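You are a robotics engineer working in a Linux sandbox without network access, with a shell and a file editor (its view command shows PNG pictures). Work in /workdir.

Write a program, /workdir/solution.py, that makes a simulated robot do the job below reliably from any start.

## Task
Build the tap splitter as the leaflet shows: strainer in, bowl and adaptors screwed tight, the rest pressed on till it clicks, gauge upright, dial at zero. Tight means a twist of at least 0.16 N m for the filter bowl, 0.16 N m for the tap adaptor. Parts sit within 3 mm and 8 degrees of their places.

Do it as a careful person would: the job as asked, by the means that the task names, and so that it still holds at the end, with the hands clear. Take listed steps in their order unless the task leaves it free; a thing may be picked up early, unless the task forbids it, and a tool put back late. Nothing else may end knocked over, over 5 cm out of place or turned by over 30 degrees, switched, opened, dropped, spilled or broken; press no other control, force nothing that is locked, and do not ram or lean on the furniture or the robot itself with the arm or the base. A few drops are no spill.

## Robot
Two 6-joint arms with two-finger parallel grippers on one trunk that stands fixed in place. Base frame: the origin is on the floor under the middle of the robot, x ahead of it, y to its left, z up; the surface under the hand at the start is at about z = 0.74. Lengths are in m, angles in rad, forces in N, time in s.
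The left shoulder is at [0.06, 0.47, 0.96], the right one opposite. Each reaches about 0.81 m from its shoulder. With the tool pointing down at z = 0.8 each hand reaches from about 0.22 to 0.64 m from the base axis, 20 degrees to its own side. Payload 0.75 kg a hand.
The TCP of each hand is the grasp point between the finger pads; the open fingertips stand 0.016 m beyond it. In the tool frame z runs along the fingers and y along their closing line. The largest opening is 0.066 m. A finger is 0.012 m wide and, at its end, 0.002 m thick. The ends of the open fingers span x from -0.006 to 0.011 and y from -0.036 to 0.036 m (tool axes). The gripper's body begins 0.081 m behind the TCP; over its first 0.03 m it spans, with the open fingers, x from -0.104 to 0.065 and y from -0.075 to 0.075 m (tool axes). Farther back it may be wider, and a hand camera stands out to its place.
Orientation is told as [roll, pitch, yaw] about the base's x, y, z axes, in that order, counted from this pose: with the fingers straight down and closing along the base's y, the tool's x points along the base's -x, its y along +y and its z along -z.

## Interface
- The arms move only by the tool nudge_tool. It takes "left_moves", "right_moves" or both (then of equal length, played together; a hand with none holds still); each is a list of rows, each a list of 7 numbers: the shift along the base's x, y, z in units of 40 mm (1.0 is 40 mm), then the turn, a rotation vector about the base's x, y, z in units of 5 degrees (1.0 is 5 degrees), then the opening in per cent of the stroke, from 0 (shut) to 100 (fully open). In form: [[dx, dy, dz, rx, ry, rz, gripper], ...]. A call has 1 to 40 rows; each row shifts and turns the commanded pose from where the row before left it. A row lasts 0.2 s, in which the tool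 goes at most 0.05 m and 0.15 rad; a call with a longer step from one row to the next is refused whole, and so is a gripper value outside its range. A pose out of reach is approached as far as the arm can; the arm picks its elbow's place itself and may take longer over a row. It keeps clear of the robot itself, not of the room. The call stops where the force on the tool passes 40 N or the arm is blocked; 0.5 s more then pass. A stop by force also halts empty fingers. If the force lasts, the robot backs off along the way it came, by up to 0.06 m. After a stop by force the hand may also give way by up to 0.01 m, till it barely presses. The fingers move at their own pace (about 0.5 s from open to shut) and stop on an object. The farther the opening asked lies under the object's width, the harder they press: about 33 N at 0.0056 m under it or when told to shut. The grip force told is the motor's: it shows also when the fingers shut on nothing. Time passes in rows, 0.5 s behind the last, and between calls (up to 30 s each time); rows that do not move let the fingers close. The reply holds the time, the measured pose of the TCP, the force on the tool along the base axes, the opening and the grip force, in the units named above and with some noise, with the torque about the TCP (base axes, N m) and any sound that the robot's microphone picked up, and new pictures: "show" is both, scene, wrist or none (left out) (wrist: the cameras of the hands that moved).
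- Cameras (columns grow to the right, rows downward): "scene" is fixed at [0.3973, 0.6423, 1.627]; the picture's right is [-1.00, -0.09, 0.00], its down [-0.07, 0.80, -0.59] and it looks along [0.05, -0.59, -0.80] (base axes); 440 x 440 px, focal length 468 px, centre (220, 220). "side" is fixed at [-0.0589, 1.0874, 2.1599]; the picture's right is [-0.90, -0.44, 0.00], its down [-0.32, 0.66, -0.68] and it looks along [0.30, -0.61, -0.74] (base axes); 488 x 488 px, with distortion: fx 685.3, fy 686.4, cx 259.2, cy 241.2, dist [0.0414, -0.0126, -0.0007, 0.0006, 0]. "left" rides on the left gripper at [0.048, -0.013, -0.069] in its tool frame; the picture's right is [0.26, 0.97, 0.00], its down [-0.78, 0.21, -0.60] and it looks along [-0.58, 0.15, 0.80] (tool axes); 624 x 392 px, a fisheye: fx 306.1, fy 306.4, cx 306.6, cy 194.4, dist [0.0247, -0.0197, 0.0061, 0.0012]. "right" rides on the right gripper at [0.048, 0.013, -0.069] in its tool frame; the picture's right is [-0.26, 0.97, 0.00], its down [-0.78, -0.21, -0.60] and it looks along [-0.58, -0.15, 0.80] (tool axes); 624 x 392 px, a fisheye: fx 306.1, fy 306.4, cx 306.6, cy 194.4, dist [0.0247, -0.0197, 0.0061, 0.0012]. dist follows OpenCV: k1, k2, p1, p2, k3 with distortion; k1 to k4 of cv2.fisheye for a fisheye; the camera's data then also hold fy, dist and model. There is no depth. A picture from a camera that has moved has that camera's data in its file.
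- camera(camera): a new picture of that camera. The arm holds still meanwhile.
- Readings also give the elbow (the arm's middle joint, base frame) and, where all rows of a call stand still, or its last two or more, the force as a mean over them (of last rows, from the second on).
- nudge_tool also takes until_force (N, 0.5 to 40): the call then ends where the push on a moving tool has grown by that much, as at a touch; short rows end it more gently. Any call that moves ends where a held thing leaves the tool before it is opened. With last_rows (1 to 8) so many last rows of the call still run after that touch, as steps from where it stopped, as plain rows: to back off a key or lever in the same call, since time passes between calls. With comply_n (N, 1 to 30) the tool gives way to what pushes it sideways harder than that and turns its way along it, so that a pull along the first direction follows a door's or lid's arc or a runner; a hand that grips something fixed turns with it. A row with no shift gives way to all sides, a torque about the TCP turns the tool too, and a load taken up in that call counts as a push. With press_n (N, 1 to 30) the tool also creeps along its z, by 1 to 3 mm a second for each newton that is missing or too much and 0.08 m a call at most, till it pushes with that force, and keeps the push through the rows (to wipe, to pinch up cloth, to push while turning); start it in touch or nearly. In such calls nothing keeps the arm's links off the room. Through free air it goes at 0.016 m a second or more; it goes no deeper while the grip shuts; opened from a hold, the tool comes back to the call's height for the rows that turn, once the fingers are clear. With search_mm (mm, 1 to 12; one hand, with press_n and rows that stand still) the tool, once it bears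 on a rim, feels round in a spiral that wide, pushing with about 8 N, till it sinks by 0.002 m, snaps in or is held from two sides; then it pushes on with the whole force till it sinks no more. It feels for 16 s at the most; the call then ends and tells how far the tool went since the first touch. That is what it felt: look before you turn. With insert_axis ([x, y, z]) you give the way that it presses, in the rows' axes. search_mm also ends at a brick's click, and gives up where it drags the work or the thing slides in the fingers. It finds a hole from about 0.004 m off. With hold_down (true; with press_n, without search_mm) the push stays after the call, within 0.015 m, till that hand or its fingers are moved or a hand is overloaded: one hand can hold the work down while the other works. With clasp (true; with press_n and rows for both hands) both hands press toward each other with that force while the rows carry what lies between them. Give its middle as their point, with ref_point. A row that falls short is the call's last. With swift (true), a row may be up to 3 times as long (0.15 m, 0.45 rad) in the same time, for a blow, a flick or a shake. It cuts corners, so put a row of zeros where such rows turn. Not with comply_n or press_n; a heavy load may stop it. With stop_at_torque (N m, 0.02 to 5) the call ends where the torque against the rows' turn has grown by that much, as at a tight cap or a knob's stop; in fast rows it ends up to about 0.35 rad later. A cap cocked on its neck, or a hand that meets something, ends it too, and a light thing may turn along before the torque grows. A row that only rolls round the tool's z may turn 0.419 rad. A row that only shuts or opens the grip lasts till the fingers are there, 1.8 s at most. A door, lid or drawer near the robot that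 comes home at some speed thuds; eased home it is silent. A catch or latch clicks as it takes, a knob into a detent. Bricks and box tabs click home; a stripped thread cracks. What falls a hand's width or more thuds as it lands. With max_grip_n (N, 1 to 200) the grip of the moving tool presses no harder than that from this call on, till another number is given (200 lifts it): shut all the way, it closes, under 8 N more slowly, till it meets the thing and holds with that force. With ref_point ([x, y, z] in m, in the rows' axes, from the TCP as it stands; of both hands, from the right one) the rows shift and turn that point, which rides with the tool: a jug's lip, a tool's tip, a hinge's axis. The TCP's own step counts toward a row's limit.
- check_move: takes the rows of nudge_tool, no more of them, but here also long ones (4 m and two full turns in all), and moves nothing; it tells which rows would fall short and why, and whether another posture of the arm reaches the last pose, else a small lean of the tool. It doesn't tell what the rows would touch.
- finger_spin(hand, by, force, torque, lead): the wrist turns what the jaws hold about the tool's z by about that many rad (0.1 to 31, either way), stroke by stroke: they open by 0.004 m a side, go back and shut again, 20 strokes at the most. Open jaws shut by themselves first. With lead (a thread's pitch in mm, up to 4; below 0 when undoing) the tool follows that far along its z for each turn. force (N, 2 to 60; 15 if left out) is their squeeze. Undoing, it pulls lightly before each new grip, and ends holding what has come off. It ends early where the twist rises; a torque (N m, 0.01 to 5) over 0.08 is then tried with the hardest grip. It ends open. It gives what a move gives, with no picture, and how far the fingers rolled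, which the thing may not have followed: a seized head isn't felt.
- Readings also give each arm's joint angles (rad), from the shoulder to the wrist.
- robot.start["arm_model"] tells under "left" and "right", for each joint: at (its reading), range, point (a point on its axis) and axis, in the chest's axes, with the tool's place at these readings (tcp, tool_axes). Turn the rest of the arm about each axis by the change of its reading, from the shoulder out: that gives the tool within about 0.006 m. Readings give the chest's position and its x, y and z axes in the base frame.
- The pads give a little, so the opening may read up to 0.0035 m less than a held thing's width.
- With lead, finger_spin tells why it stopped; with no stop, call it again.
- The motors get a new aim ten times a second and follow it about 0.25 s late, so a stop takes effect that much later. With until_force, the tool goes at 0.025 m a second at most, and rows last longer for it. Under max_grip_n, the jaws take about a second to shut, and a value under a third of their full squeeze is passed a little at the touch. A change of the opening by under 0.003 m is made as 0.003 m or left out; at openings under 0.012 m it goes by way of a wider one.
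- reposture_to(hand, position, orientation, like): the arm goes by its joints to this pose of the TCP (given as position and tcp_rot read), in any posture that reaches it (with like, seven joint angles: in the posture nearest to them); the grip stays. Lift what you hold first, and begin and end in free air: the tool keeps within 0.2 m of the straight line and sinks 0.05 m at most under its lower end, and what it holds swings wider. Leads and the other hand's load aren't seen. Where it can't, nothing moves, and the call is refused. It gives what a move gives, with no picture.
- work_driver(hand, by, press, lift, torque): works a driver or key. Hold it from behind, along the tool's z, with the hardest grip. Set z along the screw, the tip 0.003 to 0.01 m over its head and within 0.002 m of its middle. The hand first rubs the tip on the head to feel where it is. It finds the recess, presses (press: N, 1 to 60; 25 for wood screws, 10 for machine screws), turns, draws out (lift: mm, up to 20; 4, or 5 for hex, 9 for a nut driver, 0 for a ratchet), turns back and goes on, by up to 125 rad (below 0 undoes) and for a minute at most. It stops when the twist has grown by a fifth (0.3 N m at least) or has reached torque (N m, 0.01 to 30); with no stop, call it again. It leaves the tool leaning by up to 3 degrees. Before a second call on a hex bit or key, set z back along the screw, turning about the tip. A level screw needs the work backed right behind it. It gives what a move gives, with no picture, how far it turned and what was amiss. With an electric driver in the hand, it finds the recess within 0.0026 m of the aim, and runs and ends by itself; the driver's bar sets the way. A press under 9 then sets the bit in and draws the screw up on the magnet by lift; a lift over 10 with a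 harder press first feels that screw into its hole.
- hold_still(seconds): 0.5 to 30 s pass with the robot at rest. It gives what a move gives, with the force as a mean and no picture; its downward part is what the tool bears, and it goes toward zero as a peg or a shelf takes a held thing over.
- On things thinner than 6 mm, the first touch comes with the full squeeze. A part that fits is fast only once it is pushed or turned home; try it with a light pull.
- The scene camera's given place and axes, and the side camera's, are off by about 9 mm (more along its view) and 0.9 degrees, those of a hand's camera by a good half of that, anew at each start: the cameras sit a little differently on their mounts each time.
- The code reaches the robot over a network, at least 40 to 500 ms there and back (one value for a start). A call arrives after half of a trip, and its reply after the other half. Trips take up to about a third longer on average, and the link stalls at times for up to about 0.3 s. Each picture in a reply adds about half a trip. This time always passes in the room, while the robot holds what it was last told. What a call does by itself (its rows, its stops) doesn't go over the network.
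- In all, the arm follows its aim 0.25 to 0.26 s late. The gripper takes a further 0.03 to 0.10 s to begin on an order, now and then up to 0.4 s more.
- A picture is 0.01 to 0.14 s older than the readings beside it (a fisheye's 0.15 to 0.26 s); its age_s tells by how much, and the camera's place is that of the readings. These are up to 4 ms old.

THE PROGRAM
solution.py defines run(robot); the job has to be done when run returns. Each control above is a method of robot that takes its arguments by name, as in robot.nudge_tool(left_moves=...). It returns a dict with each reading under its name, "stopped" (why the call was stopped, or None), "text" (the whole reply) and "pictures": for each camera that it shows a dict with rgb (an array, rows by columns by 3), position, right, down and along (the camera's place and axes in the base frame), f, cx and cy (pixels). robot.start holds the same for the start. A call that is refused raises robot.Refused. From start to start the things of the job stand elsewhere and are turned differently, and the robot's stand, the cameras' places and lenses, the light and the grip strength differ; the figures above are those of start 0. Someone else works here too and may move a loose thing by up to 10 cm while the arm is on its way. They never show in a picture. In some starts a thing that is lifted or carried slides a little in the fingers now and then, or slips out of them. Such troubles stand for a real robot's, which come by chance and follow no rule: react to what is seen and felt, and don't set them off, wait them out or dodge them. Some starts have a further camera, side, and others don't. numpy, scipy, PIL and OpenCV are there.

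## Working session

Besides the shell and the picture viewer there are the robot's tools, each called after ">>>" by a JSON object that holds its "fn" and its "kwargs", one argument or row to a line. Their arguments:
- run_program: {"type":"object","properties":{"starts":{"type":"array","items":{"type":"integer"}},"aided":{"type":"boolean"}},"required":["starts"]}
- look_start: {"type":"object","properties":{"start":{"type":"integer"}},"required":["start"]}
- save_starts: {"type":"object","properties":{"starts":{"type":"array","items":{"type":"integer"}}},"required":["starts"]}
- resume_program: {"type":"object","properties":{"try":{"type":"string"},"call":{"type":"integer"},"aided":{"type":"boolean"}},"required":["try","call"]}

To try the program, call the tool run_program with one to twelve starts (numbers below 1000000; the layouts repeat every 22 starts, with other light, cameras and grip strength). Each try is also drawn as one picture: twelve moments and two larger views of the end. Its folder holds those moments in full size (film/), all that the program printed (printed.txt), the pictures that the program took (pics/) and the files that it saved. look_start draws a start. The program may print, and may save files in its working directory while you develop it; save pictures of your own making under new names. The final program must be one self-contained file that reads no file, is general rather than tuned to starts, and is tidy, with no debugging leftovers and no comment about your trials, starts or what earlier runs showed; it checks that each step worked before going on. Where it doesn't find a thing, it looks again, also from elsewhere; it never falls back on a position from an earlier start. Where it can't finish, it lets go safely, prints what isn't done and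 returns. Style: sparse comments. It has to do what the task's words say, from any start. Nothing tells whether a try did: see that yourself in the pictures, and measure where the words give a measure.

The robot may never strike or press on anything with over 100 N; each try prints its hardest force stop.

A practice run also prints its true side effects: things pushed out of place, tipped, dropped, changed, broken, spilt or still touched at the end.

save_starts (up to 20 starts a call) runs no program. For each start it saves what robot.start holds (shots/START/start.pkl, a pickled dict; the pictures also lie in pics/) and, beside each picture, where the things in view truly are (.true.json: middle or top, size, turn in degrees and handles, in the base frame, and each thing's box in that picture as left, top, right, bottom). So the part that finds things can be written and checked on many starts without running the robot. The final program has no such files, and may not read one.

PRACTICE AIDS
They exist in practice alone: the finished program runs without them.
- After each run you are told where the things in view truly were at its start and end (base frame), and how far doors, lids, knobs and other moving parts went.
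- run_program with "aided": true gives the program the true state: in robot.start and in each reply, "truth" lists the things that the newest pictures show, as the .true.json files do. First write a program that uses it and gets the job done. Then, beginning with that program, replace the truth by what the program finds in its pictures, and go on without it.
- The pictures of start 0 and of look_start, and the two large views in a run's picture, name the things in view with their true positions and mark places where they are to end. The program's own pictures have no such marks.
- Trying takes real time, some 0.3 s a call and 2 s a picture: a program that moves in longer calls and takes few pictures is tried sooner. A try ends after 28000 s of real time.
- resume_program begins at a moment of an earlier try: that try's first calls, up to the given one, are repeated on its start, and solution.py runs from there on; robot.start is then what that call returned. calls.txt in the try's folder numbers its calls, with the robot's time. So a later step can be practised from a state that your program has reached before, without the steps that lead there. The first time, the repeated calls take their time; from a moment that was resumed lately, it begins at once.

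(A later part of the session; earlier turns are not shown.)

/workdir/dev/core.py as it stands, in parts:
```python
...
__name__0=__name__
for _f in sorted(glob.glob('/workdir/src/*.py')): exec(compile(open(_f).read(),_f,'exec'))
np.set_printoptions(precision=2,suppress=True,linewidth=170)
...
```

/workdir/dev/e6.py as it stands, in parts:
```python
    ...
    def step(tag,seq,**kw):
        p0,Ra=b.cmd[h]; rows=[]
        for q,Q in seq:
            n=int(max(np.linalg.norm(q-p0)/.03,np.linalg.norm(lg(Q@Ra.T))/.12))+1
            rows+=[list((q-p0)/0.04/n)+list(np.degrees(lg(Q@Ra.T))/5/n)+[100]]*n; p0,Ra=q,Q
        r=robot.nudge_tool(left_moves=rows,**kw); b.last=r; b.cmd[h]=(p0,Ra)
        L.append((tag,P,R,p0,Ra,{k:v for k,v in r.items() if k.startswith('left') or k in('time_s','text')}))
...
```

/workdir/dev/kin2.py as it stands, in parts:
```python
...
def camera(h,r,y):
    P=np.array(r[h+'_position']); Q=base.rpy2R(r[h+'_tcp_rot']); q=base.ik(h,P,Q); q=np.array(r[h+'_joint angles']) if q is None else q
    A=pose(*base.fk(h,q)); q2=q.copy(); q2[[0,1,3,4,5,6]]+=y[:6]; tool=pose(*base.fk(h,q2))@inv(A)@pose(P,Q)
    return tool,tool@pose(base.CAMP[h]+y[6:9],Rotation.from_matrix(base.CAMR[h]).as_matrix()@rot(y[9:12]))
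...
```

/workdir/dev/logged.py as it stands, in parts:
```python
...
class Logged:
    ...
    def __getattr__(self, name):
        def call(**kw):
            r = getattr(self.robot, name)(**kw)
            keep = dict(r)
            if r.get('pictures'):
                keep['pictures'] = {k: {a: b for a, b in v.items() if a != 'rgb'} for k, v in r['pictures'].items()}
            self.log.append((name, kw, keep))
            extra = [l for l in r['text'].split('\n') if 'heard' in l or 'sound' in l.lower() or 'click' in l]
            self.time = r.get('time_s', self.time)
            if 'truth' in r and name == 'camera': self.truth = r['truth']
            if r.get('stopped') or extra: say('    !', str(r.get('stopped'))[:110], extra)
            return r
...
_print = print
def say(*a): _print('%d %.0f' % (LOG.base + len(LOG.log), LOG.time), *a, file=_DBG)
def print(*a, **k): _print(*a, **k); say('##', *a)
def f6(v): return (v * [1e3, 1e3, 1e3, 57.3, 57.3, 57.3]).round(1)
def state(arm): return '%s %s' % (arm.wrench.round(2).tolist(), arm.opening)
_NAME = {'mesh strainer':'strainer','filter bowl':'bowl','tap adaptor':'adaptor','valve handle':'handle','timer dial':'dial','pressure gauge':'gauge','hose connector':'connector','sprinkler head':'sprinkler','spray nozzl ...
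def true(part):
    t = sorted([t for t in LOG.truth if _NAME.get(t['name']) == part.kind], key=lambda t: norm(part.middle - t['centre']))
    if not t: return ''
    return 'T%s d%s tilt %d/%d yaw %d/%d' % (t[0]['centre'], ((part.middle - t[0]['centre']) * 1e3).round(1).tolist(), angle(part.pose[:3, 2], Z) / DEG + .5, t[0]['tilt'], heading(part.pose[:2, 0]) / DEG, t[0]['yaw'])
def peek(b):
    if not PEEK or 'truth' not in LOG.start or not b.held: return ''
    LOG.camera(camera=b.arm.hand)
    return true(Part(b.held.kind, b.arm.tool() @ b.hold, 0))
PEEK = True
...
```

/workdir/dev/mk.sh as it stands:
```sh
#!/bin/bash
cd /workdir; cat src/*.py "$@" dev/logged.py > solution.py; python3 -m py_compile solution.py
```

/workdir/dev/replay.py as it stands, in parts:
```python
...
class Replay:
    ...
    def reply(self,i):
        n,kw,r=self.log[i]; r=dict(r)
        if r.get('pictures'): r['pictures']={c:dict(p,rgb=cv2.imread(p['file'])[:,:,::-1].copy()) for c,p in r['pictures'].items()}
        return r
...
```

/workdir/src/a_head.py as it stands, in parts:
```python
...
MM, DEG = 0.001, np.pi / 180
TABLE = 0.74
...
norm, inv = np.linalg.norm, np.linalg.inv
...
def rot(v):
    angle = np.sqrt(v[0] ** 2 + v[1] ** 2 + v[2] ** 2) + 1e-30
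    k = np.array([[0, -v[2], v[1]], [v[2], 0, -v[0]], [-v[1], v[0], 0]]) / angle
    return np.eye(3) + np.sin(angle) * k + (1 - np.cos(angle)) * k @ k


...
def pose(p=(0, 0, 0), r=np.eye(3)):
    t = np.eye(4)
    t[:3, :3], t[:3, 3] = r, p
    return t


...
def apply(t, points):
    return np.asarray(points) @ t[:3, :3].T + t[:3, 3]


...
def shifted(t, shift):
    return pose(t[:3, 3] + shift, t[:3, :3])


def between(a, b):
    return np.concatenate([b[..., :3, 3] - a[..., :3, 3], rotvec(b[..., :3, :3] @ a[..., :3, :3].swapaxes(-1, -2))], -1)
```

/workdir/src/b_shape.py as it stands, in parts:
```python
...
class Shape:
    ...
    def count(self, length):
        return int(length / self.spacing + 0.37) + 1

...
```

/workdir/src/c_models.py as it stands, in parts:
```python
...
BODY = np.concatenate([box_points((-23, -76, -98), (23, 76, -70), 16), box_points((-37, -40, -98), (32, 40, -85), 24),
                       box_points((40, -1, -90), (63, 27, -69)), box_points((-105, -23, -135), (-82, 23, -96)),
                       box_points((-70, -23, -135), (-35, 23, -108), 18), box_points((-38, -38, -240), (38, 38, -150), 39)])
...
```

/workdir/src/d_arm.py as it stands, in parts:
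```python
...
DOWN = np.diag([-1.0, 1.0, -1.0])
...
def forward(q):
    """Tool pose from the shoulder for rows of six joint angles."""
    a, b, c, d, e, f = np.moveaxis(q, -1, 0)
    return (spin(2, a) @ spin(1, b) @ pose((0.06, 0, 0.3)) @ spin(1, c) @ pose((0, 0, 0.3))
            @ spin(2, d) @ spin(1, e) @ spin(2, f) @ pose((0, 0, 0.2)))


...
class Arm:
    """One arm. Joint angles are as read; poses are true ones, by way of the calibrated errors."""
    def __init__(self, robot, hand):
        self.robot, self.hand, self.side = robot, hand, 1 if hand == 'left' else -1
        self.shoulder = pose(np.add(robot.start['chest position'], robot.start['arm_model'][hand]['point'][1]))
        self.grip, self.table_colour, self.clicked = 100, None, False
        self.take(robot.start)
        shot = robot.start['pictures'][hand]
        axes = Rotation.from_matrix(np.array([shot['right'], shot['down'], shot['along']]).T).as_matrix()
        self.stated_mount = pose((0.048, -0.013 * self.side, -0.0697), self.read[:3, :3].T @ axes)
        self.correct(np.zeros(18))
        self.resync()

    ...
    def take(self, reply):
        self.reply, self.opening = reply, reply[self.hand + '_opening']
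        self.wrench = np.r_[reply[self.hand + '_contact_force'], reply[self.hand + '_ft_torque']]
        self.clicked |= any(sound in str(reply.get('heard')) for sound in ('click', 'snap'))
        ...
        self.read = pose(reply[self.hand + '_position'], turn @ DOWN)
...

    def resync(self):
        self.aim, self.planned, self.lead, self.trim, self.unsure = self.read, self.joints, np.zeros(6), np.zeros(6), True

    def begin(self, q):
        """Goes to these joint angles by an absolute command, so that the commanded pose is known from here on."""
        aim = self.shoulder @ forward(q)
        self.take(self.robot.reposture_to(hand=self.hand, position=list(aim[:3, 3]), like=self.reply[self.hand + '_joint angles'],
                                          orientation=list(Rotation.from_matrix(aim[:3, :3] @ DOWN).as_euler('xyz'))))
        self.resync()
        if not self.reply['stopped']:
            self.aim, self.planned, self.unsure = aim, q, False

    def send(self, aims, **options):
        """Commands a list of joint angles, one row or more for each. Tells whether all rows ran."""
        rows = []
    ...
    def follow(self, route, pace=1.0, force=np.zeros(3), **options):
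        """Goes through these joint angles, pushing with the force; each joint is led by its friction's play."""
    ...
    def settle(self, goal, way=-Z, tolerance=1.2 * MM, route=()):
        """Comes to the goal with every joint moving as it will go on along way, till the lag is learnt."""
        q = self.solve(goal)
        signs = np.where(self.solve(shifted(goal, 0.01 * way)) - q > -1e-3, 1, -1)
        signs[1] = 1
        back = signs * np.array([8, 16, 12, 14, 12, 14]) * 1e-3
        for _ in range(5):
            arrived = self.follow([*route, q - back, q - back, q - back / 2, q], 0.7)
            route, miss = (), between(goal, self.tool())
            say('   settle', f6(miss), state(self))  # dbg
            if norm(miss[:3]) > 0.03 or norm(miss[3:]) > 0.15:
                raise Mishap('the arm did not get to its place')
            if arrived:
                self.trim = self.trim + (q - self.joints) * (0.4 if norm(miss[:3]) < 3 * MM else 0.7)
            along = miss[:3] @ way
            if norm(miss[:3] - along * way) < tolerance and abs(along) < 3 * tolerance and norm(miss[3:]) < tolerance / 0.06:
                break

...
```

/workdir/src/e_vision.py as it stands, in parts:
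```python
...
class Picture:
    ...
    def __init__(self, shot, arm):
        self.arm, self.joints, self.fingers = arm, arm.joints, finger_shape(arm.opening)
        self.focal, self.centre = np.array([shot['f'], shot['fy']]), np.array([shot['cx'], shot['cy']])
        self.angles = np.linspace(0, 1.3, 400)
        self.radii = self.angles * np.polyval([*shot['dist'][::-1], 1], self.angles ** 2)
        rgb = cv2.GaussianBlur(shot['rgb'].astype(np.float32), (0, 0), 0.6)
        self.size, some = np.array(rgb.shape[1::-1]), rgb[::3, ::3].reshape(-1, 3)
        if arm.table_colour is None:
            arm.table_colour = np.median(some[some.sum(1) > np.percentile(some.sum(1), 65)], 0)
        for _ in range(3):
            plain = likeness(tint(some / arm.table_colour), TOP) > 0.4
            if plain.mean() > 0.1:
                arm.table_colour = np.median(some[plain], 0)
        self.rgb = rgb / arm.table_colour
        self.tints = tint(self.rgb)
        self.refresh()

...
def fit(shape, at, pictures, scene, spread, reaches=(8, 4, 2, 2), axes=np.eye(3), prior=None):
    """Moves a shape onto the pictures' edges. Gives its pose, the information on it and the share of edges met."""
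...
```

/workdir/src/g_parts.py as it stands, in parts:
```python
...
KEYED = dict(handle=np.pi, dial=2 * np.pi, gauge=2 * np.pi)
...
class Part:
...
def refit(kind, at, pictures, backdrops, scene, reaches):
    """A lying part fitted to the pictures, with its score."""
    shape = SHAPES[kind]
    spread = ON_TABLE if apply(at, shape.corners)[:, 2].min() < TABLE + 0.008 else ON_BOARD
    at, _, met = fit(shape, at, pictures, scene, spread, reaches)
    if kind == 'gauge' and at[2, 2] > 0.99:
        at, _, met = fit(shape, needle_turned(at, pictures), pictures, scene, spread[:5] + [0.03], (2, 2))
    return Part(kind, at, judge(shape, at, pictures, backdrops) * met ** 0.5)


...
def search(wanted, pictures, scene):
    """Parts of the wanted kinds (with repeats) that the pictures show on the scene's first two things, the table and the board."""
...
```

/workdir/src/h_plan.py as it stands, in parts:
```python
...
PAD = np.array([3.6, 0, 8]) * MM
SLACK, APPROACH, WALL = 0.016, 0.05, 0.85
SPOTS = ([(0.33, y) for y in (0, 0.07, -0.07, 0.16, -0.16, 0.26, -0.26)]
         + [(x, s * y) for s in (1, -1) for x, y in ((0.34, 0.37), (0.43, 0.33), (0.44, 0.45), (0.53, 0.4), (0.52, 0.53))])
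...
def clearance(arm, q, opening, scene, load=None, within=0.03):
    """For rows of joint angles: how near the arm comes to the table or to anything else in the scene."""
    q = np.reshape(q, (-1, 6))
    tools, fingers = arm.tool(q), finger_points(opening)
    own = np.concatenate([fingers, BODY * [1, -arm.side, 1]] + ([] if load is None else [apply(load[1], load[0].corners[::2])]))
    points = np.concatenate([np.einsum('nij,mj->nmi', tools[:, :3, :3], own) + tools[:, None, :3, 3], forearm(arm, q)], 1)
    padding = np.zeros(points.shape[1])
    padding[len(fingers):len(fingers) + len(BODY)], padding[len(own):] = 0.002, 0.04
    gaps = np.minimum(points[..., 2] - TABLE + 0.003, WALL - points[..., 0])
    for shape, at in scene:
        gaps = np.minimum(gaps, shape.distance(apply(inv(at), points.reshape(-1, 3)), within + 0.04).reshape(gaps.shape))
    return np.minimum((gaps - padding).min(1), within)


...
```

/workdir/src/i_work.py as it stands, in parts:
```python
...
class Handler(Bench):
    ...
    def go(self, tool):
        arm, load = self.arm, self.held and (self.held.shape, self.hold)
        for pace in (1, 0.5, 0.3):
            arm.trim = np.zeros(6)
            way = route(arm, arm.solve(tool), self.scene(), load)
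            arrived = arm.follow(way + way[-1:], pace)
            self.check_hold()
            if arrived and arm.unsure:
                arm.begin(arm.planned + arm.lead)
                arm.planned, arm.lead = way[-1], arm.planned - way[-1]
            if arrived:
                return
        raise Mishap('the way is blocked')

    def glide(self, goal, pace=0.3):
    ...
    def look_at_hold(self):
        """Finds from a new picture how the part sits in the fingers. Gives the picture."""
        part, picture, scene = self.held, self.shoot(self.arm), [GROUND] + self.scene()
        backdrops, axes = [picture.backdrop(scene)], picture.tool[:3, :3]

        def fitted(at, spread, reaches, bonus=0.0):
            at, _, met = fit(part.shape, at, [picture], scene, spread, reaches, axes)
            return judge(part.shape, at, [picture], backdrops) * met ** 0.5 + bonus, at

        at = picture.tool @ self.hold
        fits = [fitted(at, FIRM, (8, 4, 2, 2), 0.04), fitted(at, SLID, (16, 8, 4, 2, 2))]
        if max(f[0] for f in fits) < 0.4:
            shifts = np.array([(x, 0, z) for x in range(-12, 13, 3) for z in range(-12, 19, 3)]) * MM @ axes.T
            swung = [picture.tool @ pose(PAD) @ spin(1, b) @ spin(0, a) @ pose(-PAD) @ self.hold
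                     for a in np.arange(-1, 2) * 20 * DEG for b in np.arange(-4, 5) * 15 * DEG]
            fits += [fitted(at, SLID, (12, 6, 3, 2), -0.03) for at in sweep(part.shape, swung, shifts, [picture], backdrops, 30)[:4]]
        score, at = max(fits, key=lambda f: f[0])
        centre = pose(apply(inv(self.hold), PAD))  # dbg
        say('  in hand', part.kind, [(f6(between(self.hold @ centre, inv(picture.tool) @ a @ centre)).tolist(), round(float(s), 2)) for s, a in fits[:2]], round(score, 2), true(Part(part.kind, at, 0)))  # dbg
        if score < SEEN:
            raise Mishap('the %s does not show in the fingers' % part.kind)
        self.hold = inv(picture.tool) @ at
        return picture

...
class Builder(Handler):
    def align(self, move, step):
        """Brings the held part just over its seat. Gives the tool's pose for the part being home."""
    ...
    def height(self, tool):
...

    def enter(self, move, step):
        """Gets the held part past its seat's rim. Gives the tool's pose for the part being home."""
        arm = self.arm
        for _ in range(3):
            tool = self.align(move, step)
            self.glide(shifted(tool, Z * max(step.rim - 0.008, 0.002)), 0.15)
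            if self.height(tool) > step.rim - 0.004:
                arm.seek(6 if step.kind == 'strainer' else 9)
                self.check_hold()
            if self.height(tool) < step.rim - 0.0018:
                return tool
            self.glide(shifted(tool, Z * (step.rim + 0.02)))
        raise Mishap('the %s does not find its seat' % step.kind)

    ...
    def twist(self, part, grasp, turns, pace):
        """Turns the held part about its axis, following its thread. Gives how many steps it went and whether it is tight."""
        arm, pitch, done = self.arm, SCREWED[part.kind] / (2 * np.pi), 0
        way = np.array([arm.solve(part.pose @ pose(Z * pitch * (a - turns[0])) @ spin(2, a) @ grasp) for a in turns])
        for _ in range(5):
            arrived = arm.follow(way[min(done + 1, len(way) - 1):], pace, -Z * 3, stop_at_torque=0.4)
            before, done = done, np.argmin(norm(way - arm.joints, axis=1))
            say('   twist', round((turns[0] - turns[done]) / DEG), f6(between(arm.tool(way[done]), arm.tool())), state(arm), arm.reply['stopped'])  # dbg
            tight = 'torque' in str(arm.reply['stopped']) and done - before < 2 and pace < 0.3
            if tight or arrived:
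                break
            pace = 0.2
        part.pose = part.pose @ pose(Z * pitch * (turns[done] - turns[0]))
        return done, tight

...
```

View /workdir/runs/028_start0/film.png

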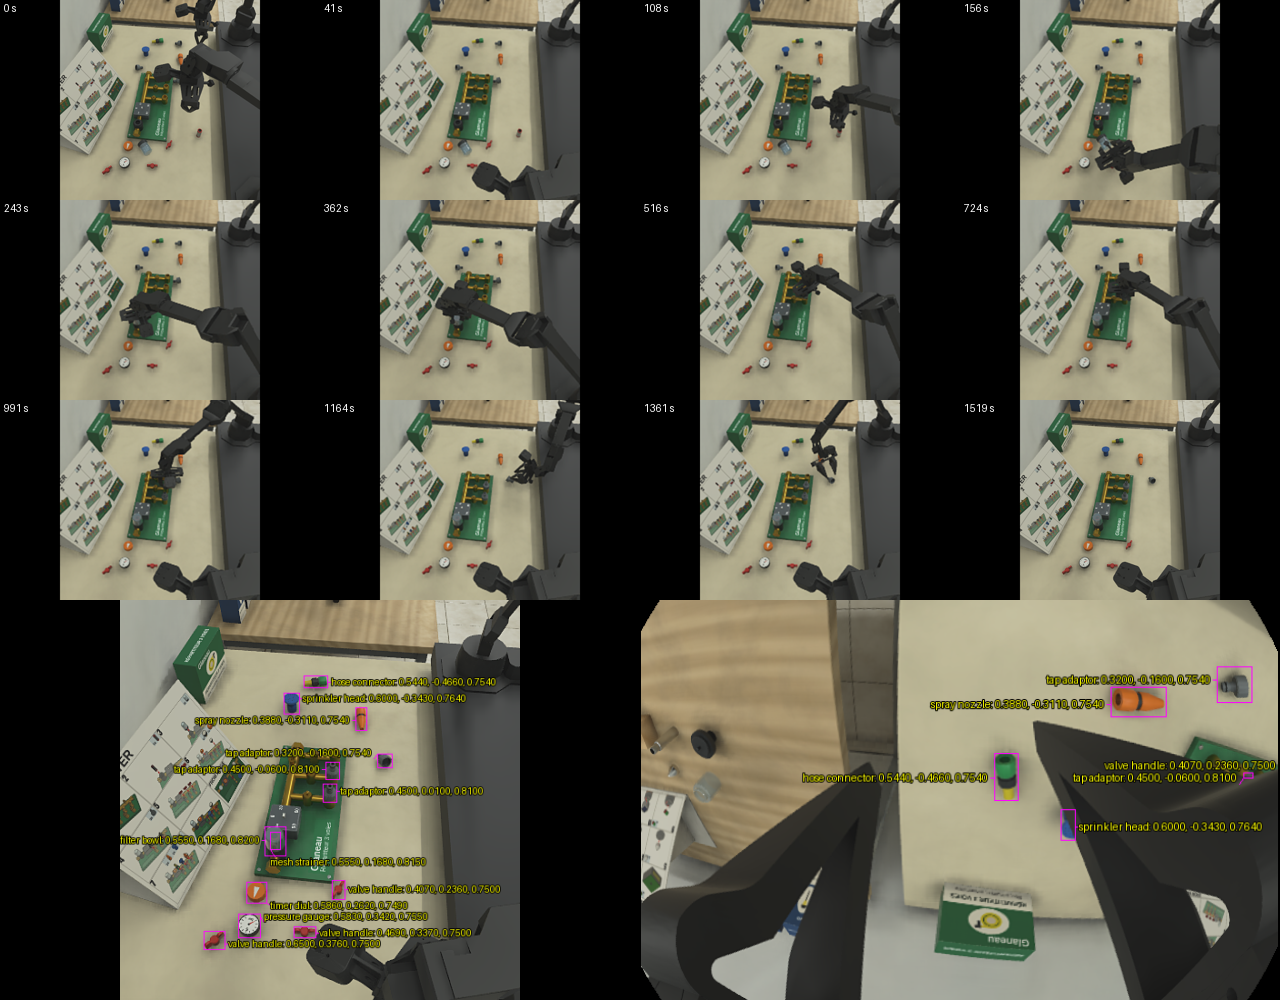

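```bash
cd /workdir; cat > dev/x12.py <<'E'


def run(robot):
    arm = Arm(robot, 'right')
    def probe(poses):
        rows, at = [], arm.read
        for p in poses:
            s = between(at, p); at = p
            rows.append([*s[:3] / 0.04, *s[3:] / (5 * DEG), 100])
        r = robot.check_move(right_moves=rows)
        return r['text']
    import re
    for y in (-0.05, -0.15, -0.25):
        for z in (0.77, 0.85, 0.9, 0.95, 1.0):
            xs = np.arange(0.36, 0.0, -0.01)
            R = rot(Z * np.pi / 2) @ DOWN
            t = probe([pose((0.36, y, 1.0), R)] + [pose((x, y, z), R) for x in xs])
            m = re.search(r'row (\d+): the arm would meet', t)
            print(y, z, round(xs[int(m.group(1)) - 2], 2) if m else None, t[:160].replace('\n', ' | ') if not m or (y, z) == (-0.05, 0.77) else '')
E
dev/mk.sh dev/x12.py
```

```text
(no output)
```

>>> {"fn": "run_program", "kwargs": {
  "starts": [0],
  "aided": true
}}

```text
start 0: the program ran to its end; ended at 1 s after 15 calls; force stops 0; side effects: none; picture: runs/029_start0/film.png
truly, at the start (base frame, m): mesh strainer middle [0.278, 0.171, 0.765], turned -138.0 degrees; filter bowl middle [0.509, 0.266, 0.762], turned 129.0 degrees; tap adaptor middle [0.399, -0.141, 0.754], turned 8.0 degrees; tap adaptor middle [0.619, -0.219, 0.754], turned -152.0 degrees; tap adaptor middle [0.412, -0.459, 0.754], turned -61.0 degrees; valve handle middle [0.65, 0.376, 0.75], turned -132.0 degrees; valve handle middle [0.407, 0.236, 0.75], turned -118.0 degrees; valve handle middle [0.469, 0.337, 0.75], turned -176.0 degrees; timer dial middle [0.586, 0.262, 0.749], turned -3.0 degrees; pressure gauge middle [0.583, 0.342, 0.755], turned -9.0 degrees; hose connector middle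 [0.544, -0.466, 0.754], turned 16.0 degrees; sprinkler head middle [0.6, -0.343, 0.764], turned -8.0 degrees; spray nozzle middle [0.388, -0.311, 0.754], turned 97.0 degrees
truly, at the end (base frame, m): mesh strainer middle [0.278, 0.171, 0.765], turned -138.0 degrees; filter bowl middle [0.509, 0.266, 0.762], turned 129.0 degrees; tap adaptor middle [0.399, -0.141, 0.754], turned 8.0 degrees; tap adaptor middle [0.619, -0.219, 0.754], turned -152.0 degrees; tap adaptor middle [0.412, -0.459, 0.754], turned -61.0 degrees; valve handle middle [0.65, 0.376, 0.75], turned -132.0 degrees; valve handle middle [0.407, 0.236, 0.75], turned -118.0 degrees; valve handle middle [0.469, 0.337, 0.75], turned -176.0 degrees; timer dial middle [0.586, 0.262, 0.749], turned -3.0 degrees; pressure gauge middle [0.583, 0.342, 0.755], turned -9.0 degrees; hose connector middle [0.544, -0.466, 0.754], turned 16.0 degrees; sprinkler head middle [0.6, -0.343, 0.764], turned -8.0 degrees; spray nozzle middle [0.388, -0.311, 0.754], turned 97.0 degrees
-0.05 0.77 0.23 right hand would fall short: row 15, 16, 17, 18, 19, 20, 21, 22, 23, 24, 25, 26, 27, 28, 29, 30, 31, 32, 33, 34, 35, 36, 37 (row 15: the arm would meet the robo
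-0.05 0.85 None every row is in reach
-0.05 0.9 None every row is in reach
-0.05 0.95 None every row is in reach
-0.05 1.0 None every row is in reach
-0.15 0.77 0.23 
-0.15 0.85 None every row is in reach
-0.15 0.9 None every row is in reach
-0.15 0.95 None every row is in reach
-0.15 1.0 None every row is in reach
-0.25 0.77 0.23 
-0.25 0.85 None every row is in reach
-0.25 0.9 None every row is in reach
-0.25 0.95 None every row is in reach
-0.25 1.0 None every row is in reach
```

```bash
cd /workdir; cat > dev/x12.py <<'E'


def run(robot):
    arm = Arm(robot, 'right')
    import re
    def probe(poses):
        rows, at = [], arm.read
        for p in poses:
            s = between(at, p); at = p
            rows.append([*s[:3] / 0.04, *s[3:] / (5 * DEG), 100])
        t = robot.check_move(right_moves=rows)['text']
        m = re.search(r'row (\d+): the arm would meet', t)
        return poses[int(m.group(1)) - 1] if m else None
    R = rot(Z * np.pi / 2) @ DOWN
    for y in (-0.05, -0.2, -0.3):
        for x in (0.18, 0.1):
            p = probe([pose((0.36, y, 1.0), R)] + [pose((x, y, z), R) for z in np.arange(0.86, 0.76, -0.003)])
            print('top', x, y, None if p is None else p[2, 3].round(3))
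    for y in (-0.05, -0.47, -0.6):
        R = DOWN
        p = probe([pose((0.36, y, 1.0), R)] + [pose((x, y, 0.77), R) for x in np.arange(0.29, 0.18, -0.003)])
        print('front', y, None if p is None else p[0, 3].round(3))
    for yaw in (160, 180, 130):
      for pitch in (45, 55):
        R = rot(Z * yaw * DEG) @ rot(Y * pitch * DEG) @ DOWN
        p = probe([pose((0.4, -0.2, 1.0), rot(Z * 1.5) @ DOWN), pose((0.42, -0.18, 0.9), R)] + [pose((x, -0.18, 0.77), R) for x in np.arange(0.47, 0.29, -0.005)])
        if p is None: print(yaw, pitch, None); continue
        b = apply(p, BODY); low = b[b[:, 2] < 0.84]
        print('lean', yaw, pitch, p[0, 3].round(3), low[np.argsort(low[:, 0])[:4]].round(3).tolist())
E
dev/mk.sh dev/x12.py
```

```text
(no output)
```

>>> {"fn": "run_program", "kwargs": {
  "starts": [0]
}}

```text
start 0: the program ran to its end; ended at 1 s after 15 calls; force stops 0; side effects: none; picture: runs/030_start0/film.png
truly, at the start (base frame, m): mesh strainer middle [0.278, 0.171, 0.765], turned -138.0 degrees; filter bowl middle [0.509, 0.266, 0.762], turned 129.0 degrees; tap adaptor middle [0.399, -0.141, 0.754], turned 8.0 degrees; tap adaptor middle [0.619, -0.219, 0.754], turned -152.0 degrees; tap adaptor middle [0.412, -0.459, 0.754], turned -61.0 degrees; valve handle middle [0.65, 0.376, 0.75], turned -132.0 degrees; valve handle middle [0.407, 0.236, 0.75], turned -118.0 degrees; valve handle middle [0.469, 0.337, 0.75], turned -176.0 degrees; timer dial middle [0.586, 0.262, 0.749], turned -3.0 degrees; pressure gauge middle [0.583, 0.342, 0.755], turned -9.0 degrees; hose connector middle [0.544, -0.466, 0.754], turned 16.0 degrees; sprinkler head middle [0.6, -0.343, 0.764], turned -8.0 degrees; spray nozzle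 middle [0.388, -0.311, 0.754], turned 97.0 degrees
truly, at the end (base frame, m): mesh strainer middle [0.278, 0.171, 0.765], turned -138.0 degrees; filter bowl middle [0.509, 0.266, 0.762], turned 129.0 degrees; tap adaptor middle [0.399, -0.141, 0.754], turned 8.0 degrees; tap adaptor middle [0.619, -0.219, 0.754], turned -152.0 degrees; tap adaptor middle [0.412, -0.459, 0.754], turned -61.0 degrees; valve handle middle [0.65, 0.376, 0.75], turned -132.0 degrees; valve handle middle [0.407, 0.236, 0.75], turned -118.0 degrees; valve handle middle [0.469, 0.337, 0.75], turned -176.0 degrees; timer dial middle [0.586, 0.262, 0.749], turned -3.0 degrees; pressure gauge middle [0.583, 0.342, 0.755], turned -9.0 degrees; hose connector middle [0.544, -0.466, 0.754], turned 16.0 degrees; sprinkler head middle [0.6, -0.343, 0.764], turned -8.0 degrees; spray nozzle middle [0.388, -0.311, 0.754], turned 97.0 degrees
top 0.18 -0.05 0.839
top 0.1 -0.05 0.842
top 0.18 -0.2 0.839
top 0.1 -0.2 0.842
top 0.18 -0.3 0.839
top 0.1 -0.3 0.842
front -0.05 0.203
front -0.47 0.23
front -0.6 0.203
lean 160 45 0.33 [[0.163, -0.144, 0.791], [0.167, -0.133, 0.791], [0.169, -0.146, 0.784], [0.17, -0.146, 0.799]]
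lean 160 55 0.33 [[0.162, -0.143, 0.761], [0.166, -0.132, 0.761], [0.168, -0.145, 0.771], [0.169, -0.146, 0.756]]
lean 180 45 0.335 [[0.165, -0.203, 0.791], [0.165, -0.157, 0.791], [0.165, -0.191, 0.791], [0.165, -0.168, 0.791]]
lean 180 55 0.33 [[0.159, -0.191, 0.761], [0.159, -0.18, 0.761], [0.159, -0.168, 0.761], [0.159, -0.203, 0.761]]
130 45 None
130 55 None
```

```bash
cd /workdir; cat > dev/ed.py <<'E'
import glob
def sub(old,new,count=1):
    hits=[f for f in sorted(glob.glob('/workdir/src/*.py')) if old in open(f).read()]
    assert len(hits)==1,(len(hits),old[:80])
    t=open(hits[0]).read()
    assert count==0 or t.count(old)==count,(t.count(old),old[:80])
    open(hits[0],'w').write(t.replace(old,new))
def between_marks(a,b,new):
    hits=[f for f in sorted(glob.glob('/workdir/src/*.py')) if a in open(f).read()]
    assert len(hits)==1,(len(hits),a)
    t=open(hits[0]).read(); i=t.index(a); j=t.index(b,i+1) if b else len(t)
    open(hits[0],'w').write(t[:i]+new+t[j:])
E
cd dev; python3 - <<'E'
from ed import *
sub("""    gaps = np.minimum(points[..., 2] - TABLE + 0.003, WALL - points[..., 0])
""","""    x, y, z = np.moveaxis(points, -1, 0)
    gaps = np.min([z - TABLE + 0.003, WALL - x, np.maximum(x - TRUNK[0], z - TRUNK[1]),
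                   np.maximum(np.hypot(x - 0.06, abs(y) - 0.47) - 0.1, z - 1.02)], 0)
""")
sub("SLACK, APPROACH, WALL = 0.016, 0.05, 0.85\n","SLACK, APPROACH = 0.016, 0.05\nWALL, TRUNK = 0.85, (0.18, 0.835)\n")
sub("how near the arm comes to the table or to anything else in the scene","how near the arm comes to the table, to the robot itself or to anything in the scene")
sub("q - back, q - back, q - back / 2, q], 0.7)","q - back, q - back, q - back / 2, q, q], 0.7)")
sub("say('   settle', f6(miss), state(self))  # dbg","say('   settle', self.hand[0], f6(miss), ((self.trim + q - self.joints) * signs * 1e3).round().astype(int), signs.clip(0), round(norm(forward(q)[:2, 3]), 2))  # dbg")
sub("""        self.take(self.robot.reposture_to(hand=self.hand, position=list(aim[:3, 3]), like=self.reply[self.hand + '_joint angles'],
                                          orientation=list(Rotation.from_matrix(aim[:3, :3] @ DOWN).as_euler('xyz'))))
        self.resync()
""","""        try:
            self.take(self.robot.reposture_to(hand=self.hand, position=list(aim[:3, 3]), like=self.reply[self.hand + '_joint angles'],
                                              orientation=list(Rotation.from_matrix(aim[:3, :3] @ DOWN).as_euler('xyz'))))
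        except self.robot.Refused:
            self.follow([q])
            return
        self.resync()
""")
sub("""    at, _, met = fit(shape, at, pictures, scene, spread, reaches)
    if kind == 'gauge'""","""    if kind not in KEYED and abs(at[2, 2]) > 0.9:
        spread = spread[:5] + [1e-4]
    at, _, met = fit(shape, at, pictures, scene, spread, reaches)
    if kind == 'gauge'""")
sub("""        for _ in range(3):
            tool = self.align(move, step)
            self.glide(shifted(tool, Z * max(step.rim - 0.008, 0.002)), 0.15)
            if self.height(tool) > step.rim - 0.004:
""","""        for attempt in range(4):
            tool = self.align(move, step)
            self.glide(shifted(tool, Z * max(step.rim - 0.007, 0.002)), 0.15)
            if attempt and self.height(tool) > step.rim - 0.0015:
""")
sub("if self.height(tool) < step.rim - 0.0018:","if self.height(tool) < step.rim - 0.0015:")
sub("""            arm.trim = np.zeros(6)
""","""            arm.trim = arm.trim * [0, 1, 0, 0, 0, 0]
""")
sub("""        self.aim, self.planned, self.lead, self.trim, self.unsure = self.read, self.joints, np.zeros(6), np.zeros(6), True
""","""        self.aim, self.planned, self.lead, self.unsure = self.read, self.joints, -self.trim, True
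""")
sub("self.grip, self.table_colour, self.clicked = 100, None, False","self.grip, self.trim, self.table_colour, self.clicked = 100, np.zeros(6), None, False")
sub("""                arm.begin(arm.planned + arm.lead)
                arm.planned, arm.lead = way[-1], arm.planned - way[-1]
""","""                lead = arm.lead
                arm.begin(way[-1] + lead + arm.trim)
                if not arm.unsure:
                    arm.planned, arm.lead = way[-1], lead
""")
sub("""state(arm), arm.reply['stopped'])  # dbg""","""state(arm), peek(self, part))  # dbg""")
sub("""        say('  in hand', part.kind, [(f6(between(self.hold @ centre, inv(picture.tool) @ a @ centre)).tolist(), round(float(s), 2)) for s, a in fits[:2]], round(score, 2), true(Part(part.kind, at, 0)))  # dbg""",
"""        say('  in hand', f6(between(self.hold @ centre, inv(picture.tool) @ at @ centre)), np.round([s for s, a in fits], 2), true(Part(part.kind, at, 0)))  # dbg""")
t=open('logged.py').read()
t=t.replace("""def peek(b):
    if not PEEK or 'truth' not in LOG.start or not b.held: return ''
    LOG.camera(camera=b.arm.hand)
    return true(Part(b.held.kind, b.arm.tool() @ b.hold, 0))""","""def peek(b, part=None):
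    if not PEEK or 'truth' not in LOG.start or not (b.held or part): return ''
    LOG.camera(camera=b.arm.hand)
    return true(part or Part(b.held.kind, b.arm.tool() @ b.hold, 0))""")
t=t.replace("def state(arm): return '%s %s' % (arm.wrench.round(2).tolist(), arm.opening)","def state(arm): return 'F%s Tz%.2f o%.1f' % (arm.wrench[:3].round().astype(int), arm.wrench[5], arm.opening * 1e3)")
t=t.replace("def say(*a): _print('%d %.0f' % (LOG.base + len(LOG.log), LOG.time), *a, file=_DBG)","import re\ndef say(*a): _print('%d %.0f' % (LOG.base + len(LOG.log), LOG.time), re.sub(r'(?<=\\S) +', ' ', ' '.join(map(str, a))).replace('[ ', '[').replace(' ]', ']').replace(', ', ' '), file=_DBG)")
t=t.replace("str(r.get('stopped'))[:110], extra)","str(r.get('stopped')).replace('stopped in ', '').replace('; the commanded pose is now the measured one', '')[:75], *extra)")
t=t.replace("or 'click' in l]","or 'click' in l or 'out of reach' in l]")
open('logged.py','w').write(t)
E
cd ..; dev/mk.sh
```

```text
(no output)
```

>>> {"fn": "run_program", "kwargs": {
  "starts": [0,3],
  "aided": true
}}

```text
start 0: the program ran to its end; ended at 1867 s after 874 calls; force stops 3, the hardest at 49 N; side effects: none; picture: runs/031_start0/film.png
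truly, at the start (base frame, m): mesh strainer middle [0.278, 0.171, 0.765], turned -138.0 degrees; filter bowl middle [0.509, 0.266, 0.762], turned 129.0 degrees; tap adaptor middle [0.399, -0.141, 0.754], turned 8.0 degrees; tap adaptor middle [0.619, -0.219, 0.754], turned -152.0 degrees; tap adaptor middle [0.412, -0.459, 0.754], turned -61.0 degrees; valve handle middle [0.65, 0.376, 0.75], turned -132.0 degrees; valve handle middle [0.407, 0.236, 0.75], turned -118.0 degrees; valve handle middle [0.469, 0.337, 0.75], turned -176.0 degrees; timer dial middle [0.586, 0.262, 0.749], turned -3.0 degrees; pressure gauge middle [0.583, 0.342, 0.755], turned -9.0 degrees; hose connector middle [0.544, -0.466, 0.754], turned 16.0 degrees; sprinkler head middle [0.6, -0.343, 0.764], turned -8.0 degrees; spray nozzle middle [0.388, -0.311, 0.754], turned 97.0 degrees
truly, at the end (base frame, m): mesh strainer middle [0.555, 0.168, 0.815], turned 57.0 degrees; filter bowl middle [0.555, 0.168, 0.82], turned -101.0 degrees; tap adaptor middle [0.45, -0.13, 0.81], turned -40.0 degrees; tap adaptor middle [0.45, -0.06, 0.81], turned 76.0 degrees; tap adaptor middle [0.45, 0.01, 0.81], turned -121.0 degrees; valve handle middle [0.505, -0.13, 0.799], turned 89.0 degrees; valve handle middle [0.505, -0.06, 0.799], turned -90.0 degrees; valve handle middle [0.505, 0.01, 0.799], turned -89.0 degrees; timer dial middle [0.55, 0.088, 0.804], turned -90.0 degrees; pressure gauge middle [0.559, -0.095, 0.811], turned -90.0 degrees; hose connector middle [0.45, 0.01, 0.844], turned -91.0 degrees; sprinkler head middle [0.45, -0.06, 0.833], turned 20.0 degrees; spray nozzle middle [0.45, -0.13, 0.845], turned 164.0 degrees
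Trouble: the gauge left the fingers
Trouble: the dial sits too far off in the fingers
The tap splitter is built.

start 3: the program ran to its end; ended at 1075 s after 458 calls; force stops 0; side effects: none; picture: runs/031_start3/film.png
truly, at the start (base frame, m): mesh strainer middle [0.351, 0.297, 0.765], turned 65.0 degrees; filter bowl middle [0.48, 0.441, 0.762], turned -141.0 degrees; tap adaptor middle [0.346, -0.222, 0.754], turned -112.0 degrees; tap adaptor middle [0.408, -0.291, 0.754], turned -150.0 degrees; tap adaptor middle [0.533, -0.446, 0.754], turned 8.0 degrees; valve handle middle [0.657, 0.394, 0.75], turned 10.0 degrees; valve handle middle [0.786, 0.481, 0.75], turned -4.0 degrees; valve handle middle [0.711, 0.354, 0.75], turned -178.0 degrees; timer dial middle [0.493, 0.33, 0.749], turned -82.0 degrees; pressure gauge middle [0.562, 0.45, 0.755], turned 68.0 degrees; hose connector middle [0.531, -0.208, 0.754], turned 35.0 degrees; sprinkler head middle [0.626, -0.255, 0.764], turned -69.0 degrees; spray nozzle middle [0.55, -0.372, 0.753], turned -64.0 degrees; leaflet middle [0.725, 0.066, 0.873], turned -96.0 degrees
truly, at the end (base frame, m): mesh strainer middle [0.555, 0.218, 0.815], turned 4.0 degrees; filter bowl middle [0.555, 0.218, 0.82], turned 150.0 degrees; tap adaptor middle [0.45, 0.06, 0.81], turned -37.0 degrees; tap adaptor middle [0.377, 0.001, 0.754], turned -57.0 degrees; tap adaptor middle [0.533, -0.446, 0.754], turned 8.0 degrees; valve handle middle [0.657, 0.394, 0.75], turned 10.0 degrees; valve handle middle [0.519, 0.533, 0.75], turned -40.0 degrees; valve handle middle [0.711, 0.354, 0.75], turned -178.0 degrees; timer dial middle [0.493, 0.33, 0.749], turned -82.0 degrees; pressure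 gauge middle [0.562, 0.45, 0.755], turned 68.0 degrees; hose connector middle [0.531, -0.208, 0.754], turned 35.0 degrees; sprinkler head middle [0.626, -0.255, 0.764], turned -69.0 degrees; spray nozzle middle [0.55, -0.372, 0.753], turned -64.0 degrees
Trouble: the arm did not get to its place
Trouble: the arm did not get to its place
Trouble: the arm did not get to its place
Trouble: the arm did not get to its place
Trouble: the arm did not get to its place
Trouble: the arm did not get to its place
Trouble: the arm did not get to its place
Trouble: the arm did not get to its place
Trouble: the arm did not get to its place
Trouble: the arm did not get to its place
Trouble: the arm did not get to its place
Trouble: the arm did not get to its place
Trouble: the arm did not get to its place
Trouble: the arm did not get to its place
Trouble: the arm did not get to its place
Trouble: the arm did not get to its place
Trouble: the arm did not get to its place
Trouble: the arm did not get to its place
Trouble: the arm did not get to its place
Trouble: the arm did not get to its place
Trouble: the arm did not get to its place
Trouble: the arm did not get to its place
Trouble: the arm did not get to its place
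Trouble: the arm did not get to its place
Trouble: the arm did not get to its place
Trouble: the arm did not get to its place
Trouble: the arm did not get to its place
Trouble: the arm did not get to its place
Trouble: the arm did not get to its place
Trouble: the arm did not get to its place
Trouble: the arm did not get to its place
Trouble: the arm did not get to its place
Trouble: the arm did not get to its place
Trouble: the arm did not get to its place
Trouble: the arm did not get to its place
Trouble: the arm did not get to its place
Trouble: the arm did not get to its place
Trouble: the arm did not get to its place
Trouble: the arm did not get to its place
Trouble: the arm did not get to its place
Trouble: the arm did not get to its place
Trouble: the arm did not get to its place
Trouble: the arm did not get to its place
Trouble: the arm did not get to its place
Trouble: the arm did not get to its place
Trouble: the arm did not get to its place
Trouble: the arm did not get to its place
Trouble: the arm did not get to its place
Trouble: the arm did not get to its place
Trouble: the arm did not get to its place
Trouble: the arm did not get to its place
Trouble: the arm did not get to its place
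Not done: adaptor, adaptor, handle, handle, handle, gauge, dial, connector, sprinkler, nozzle
```

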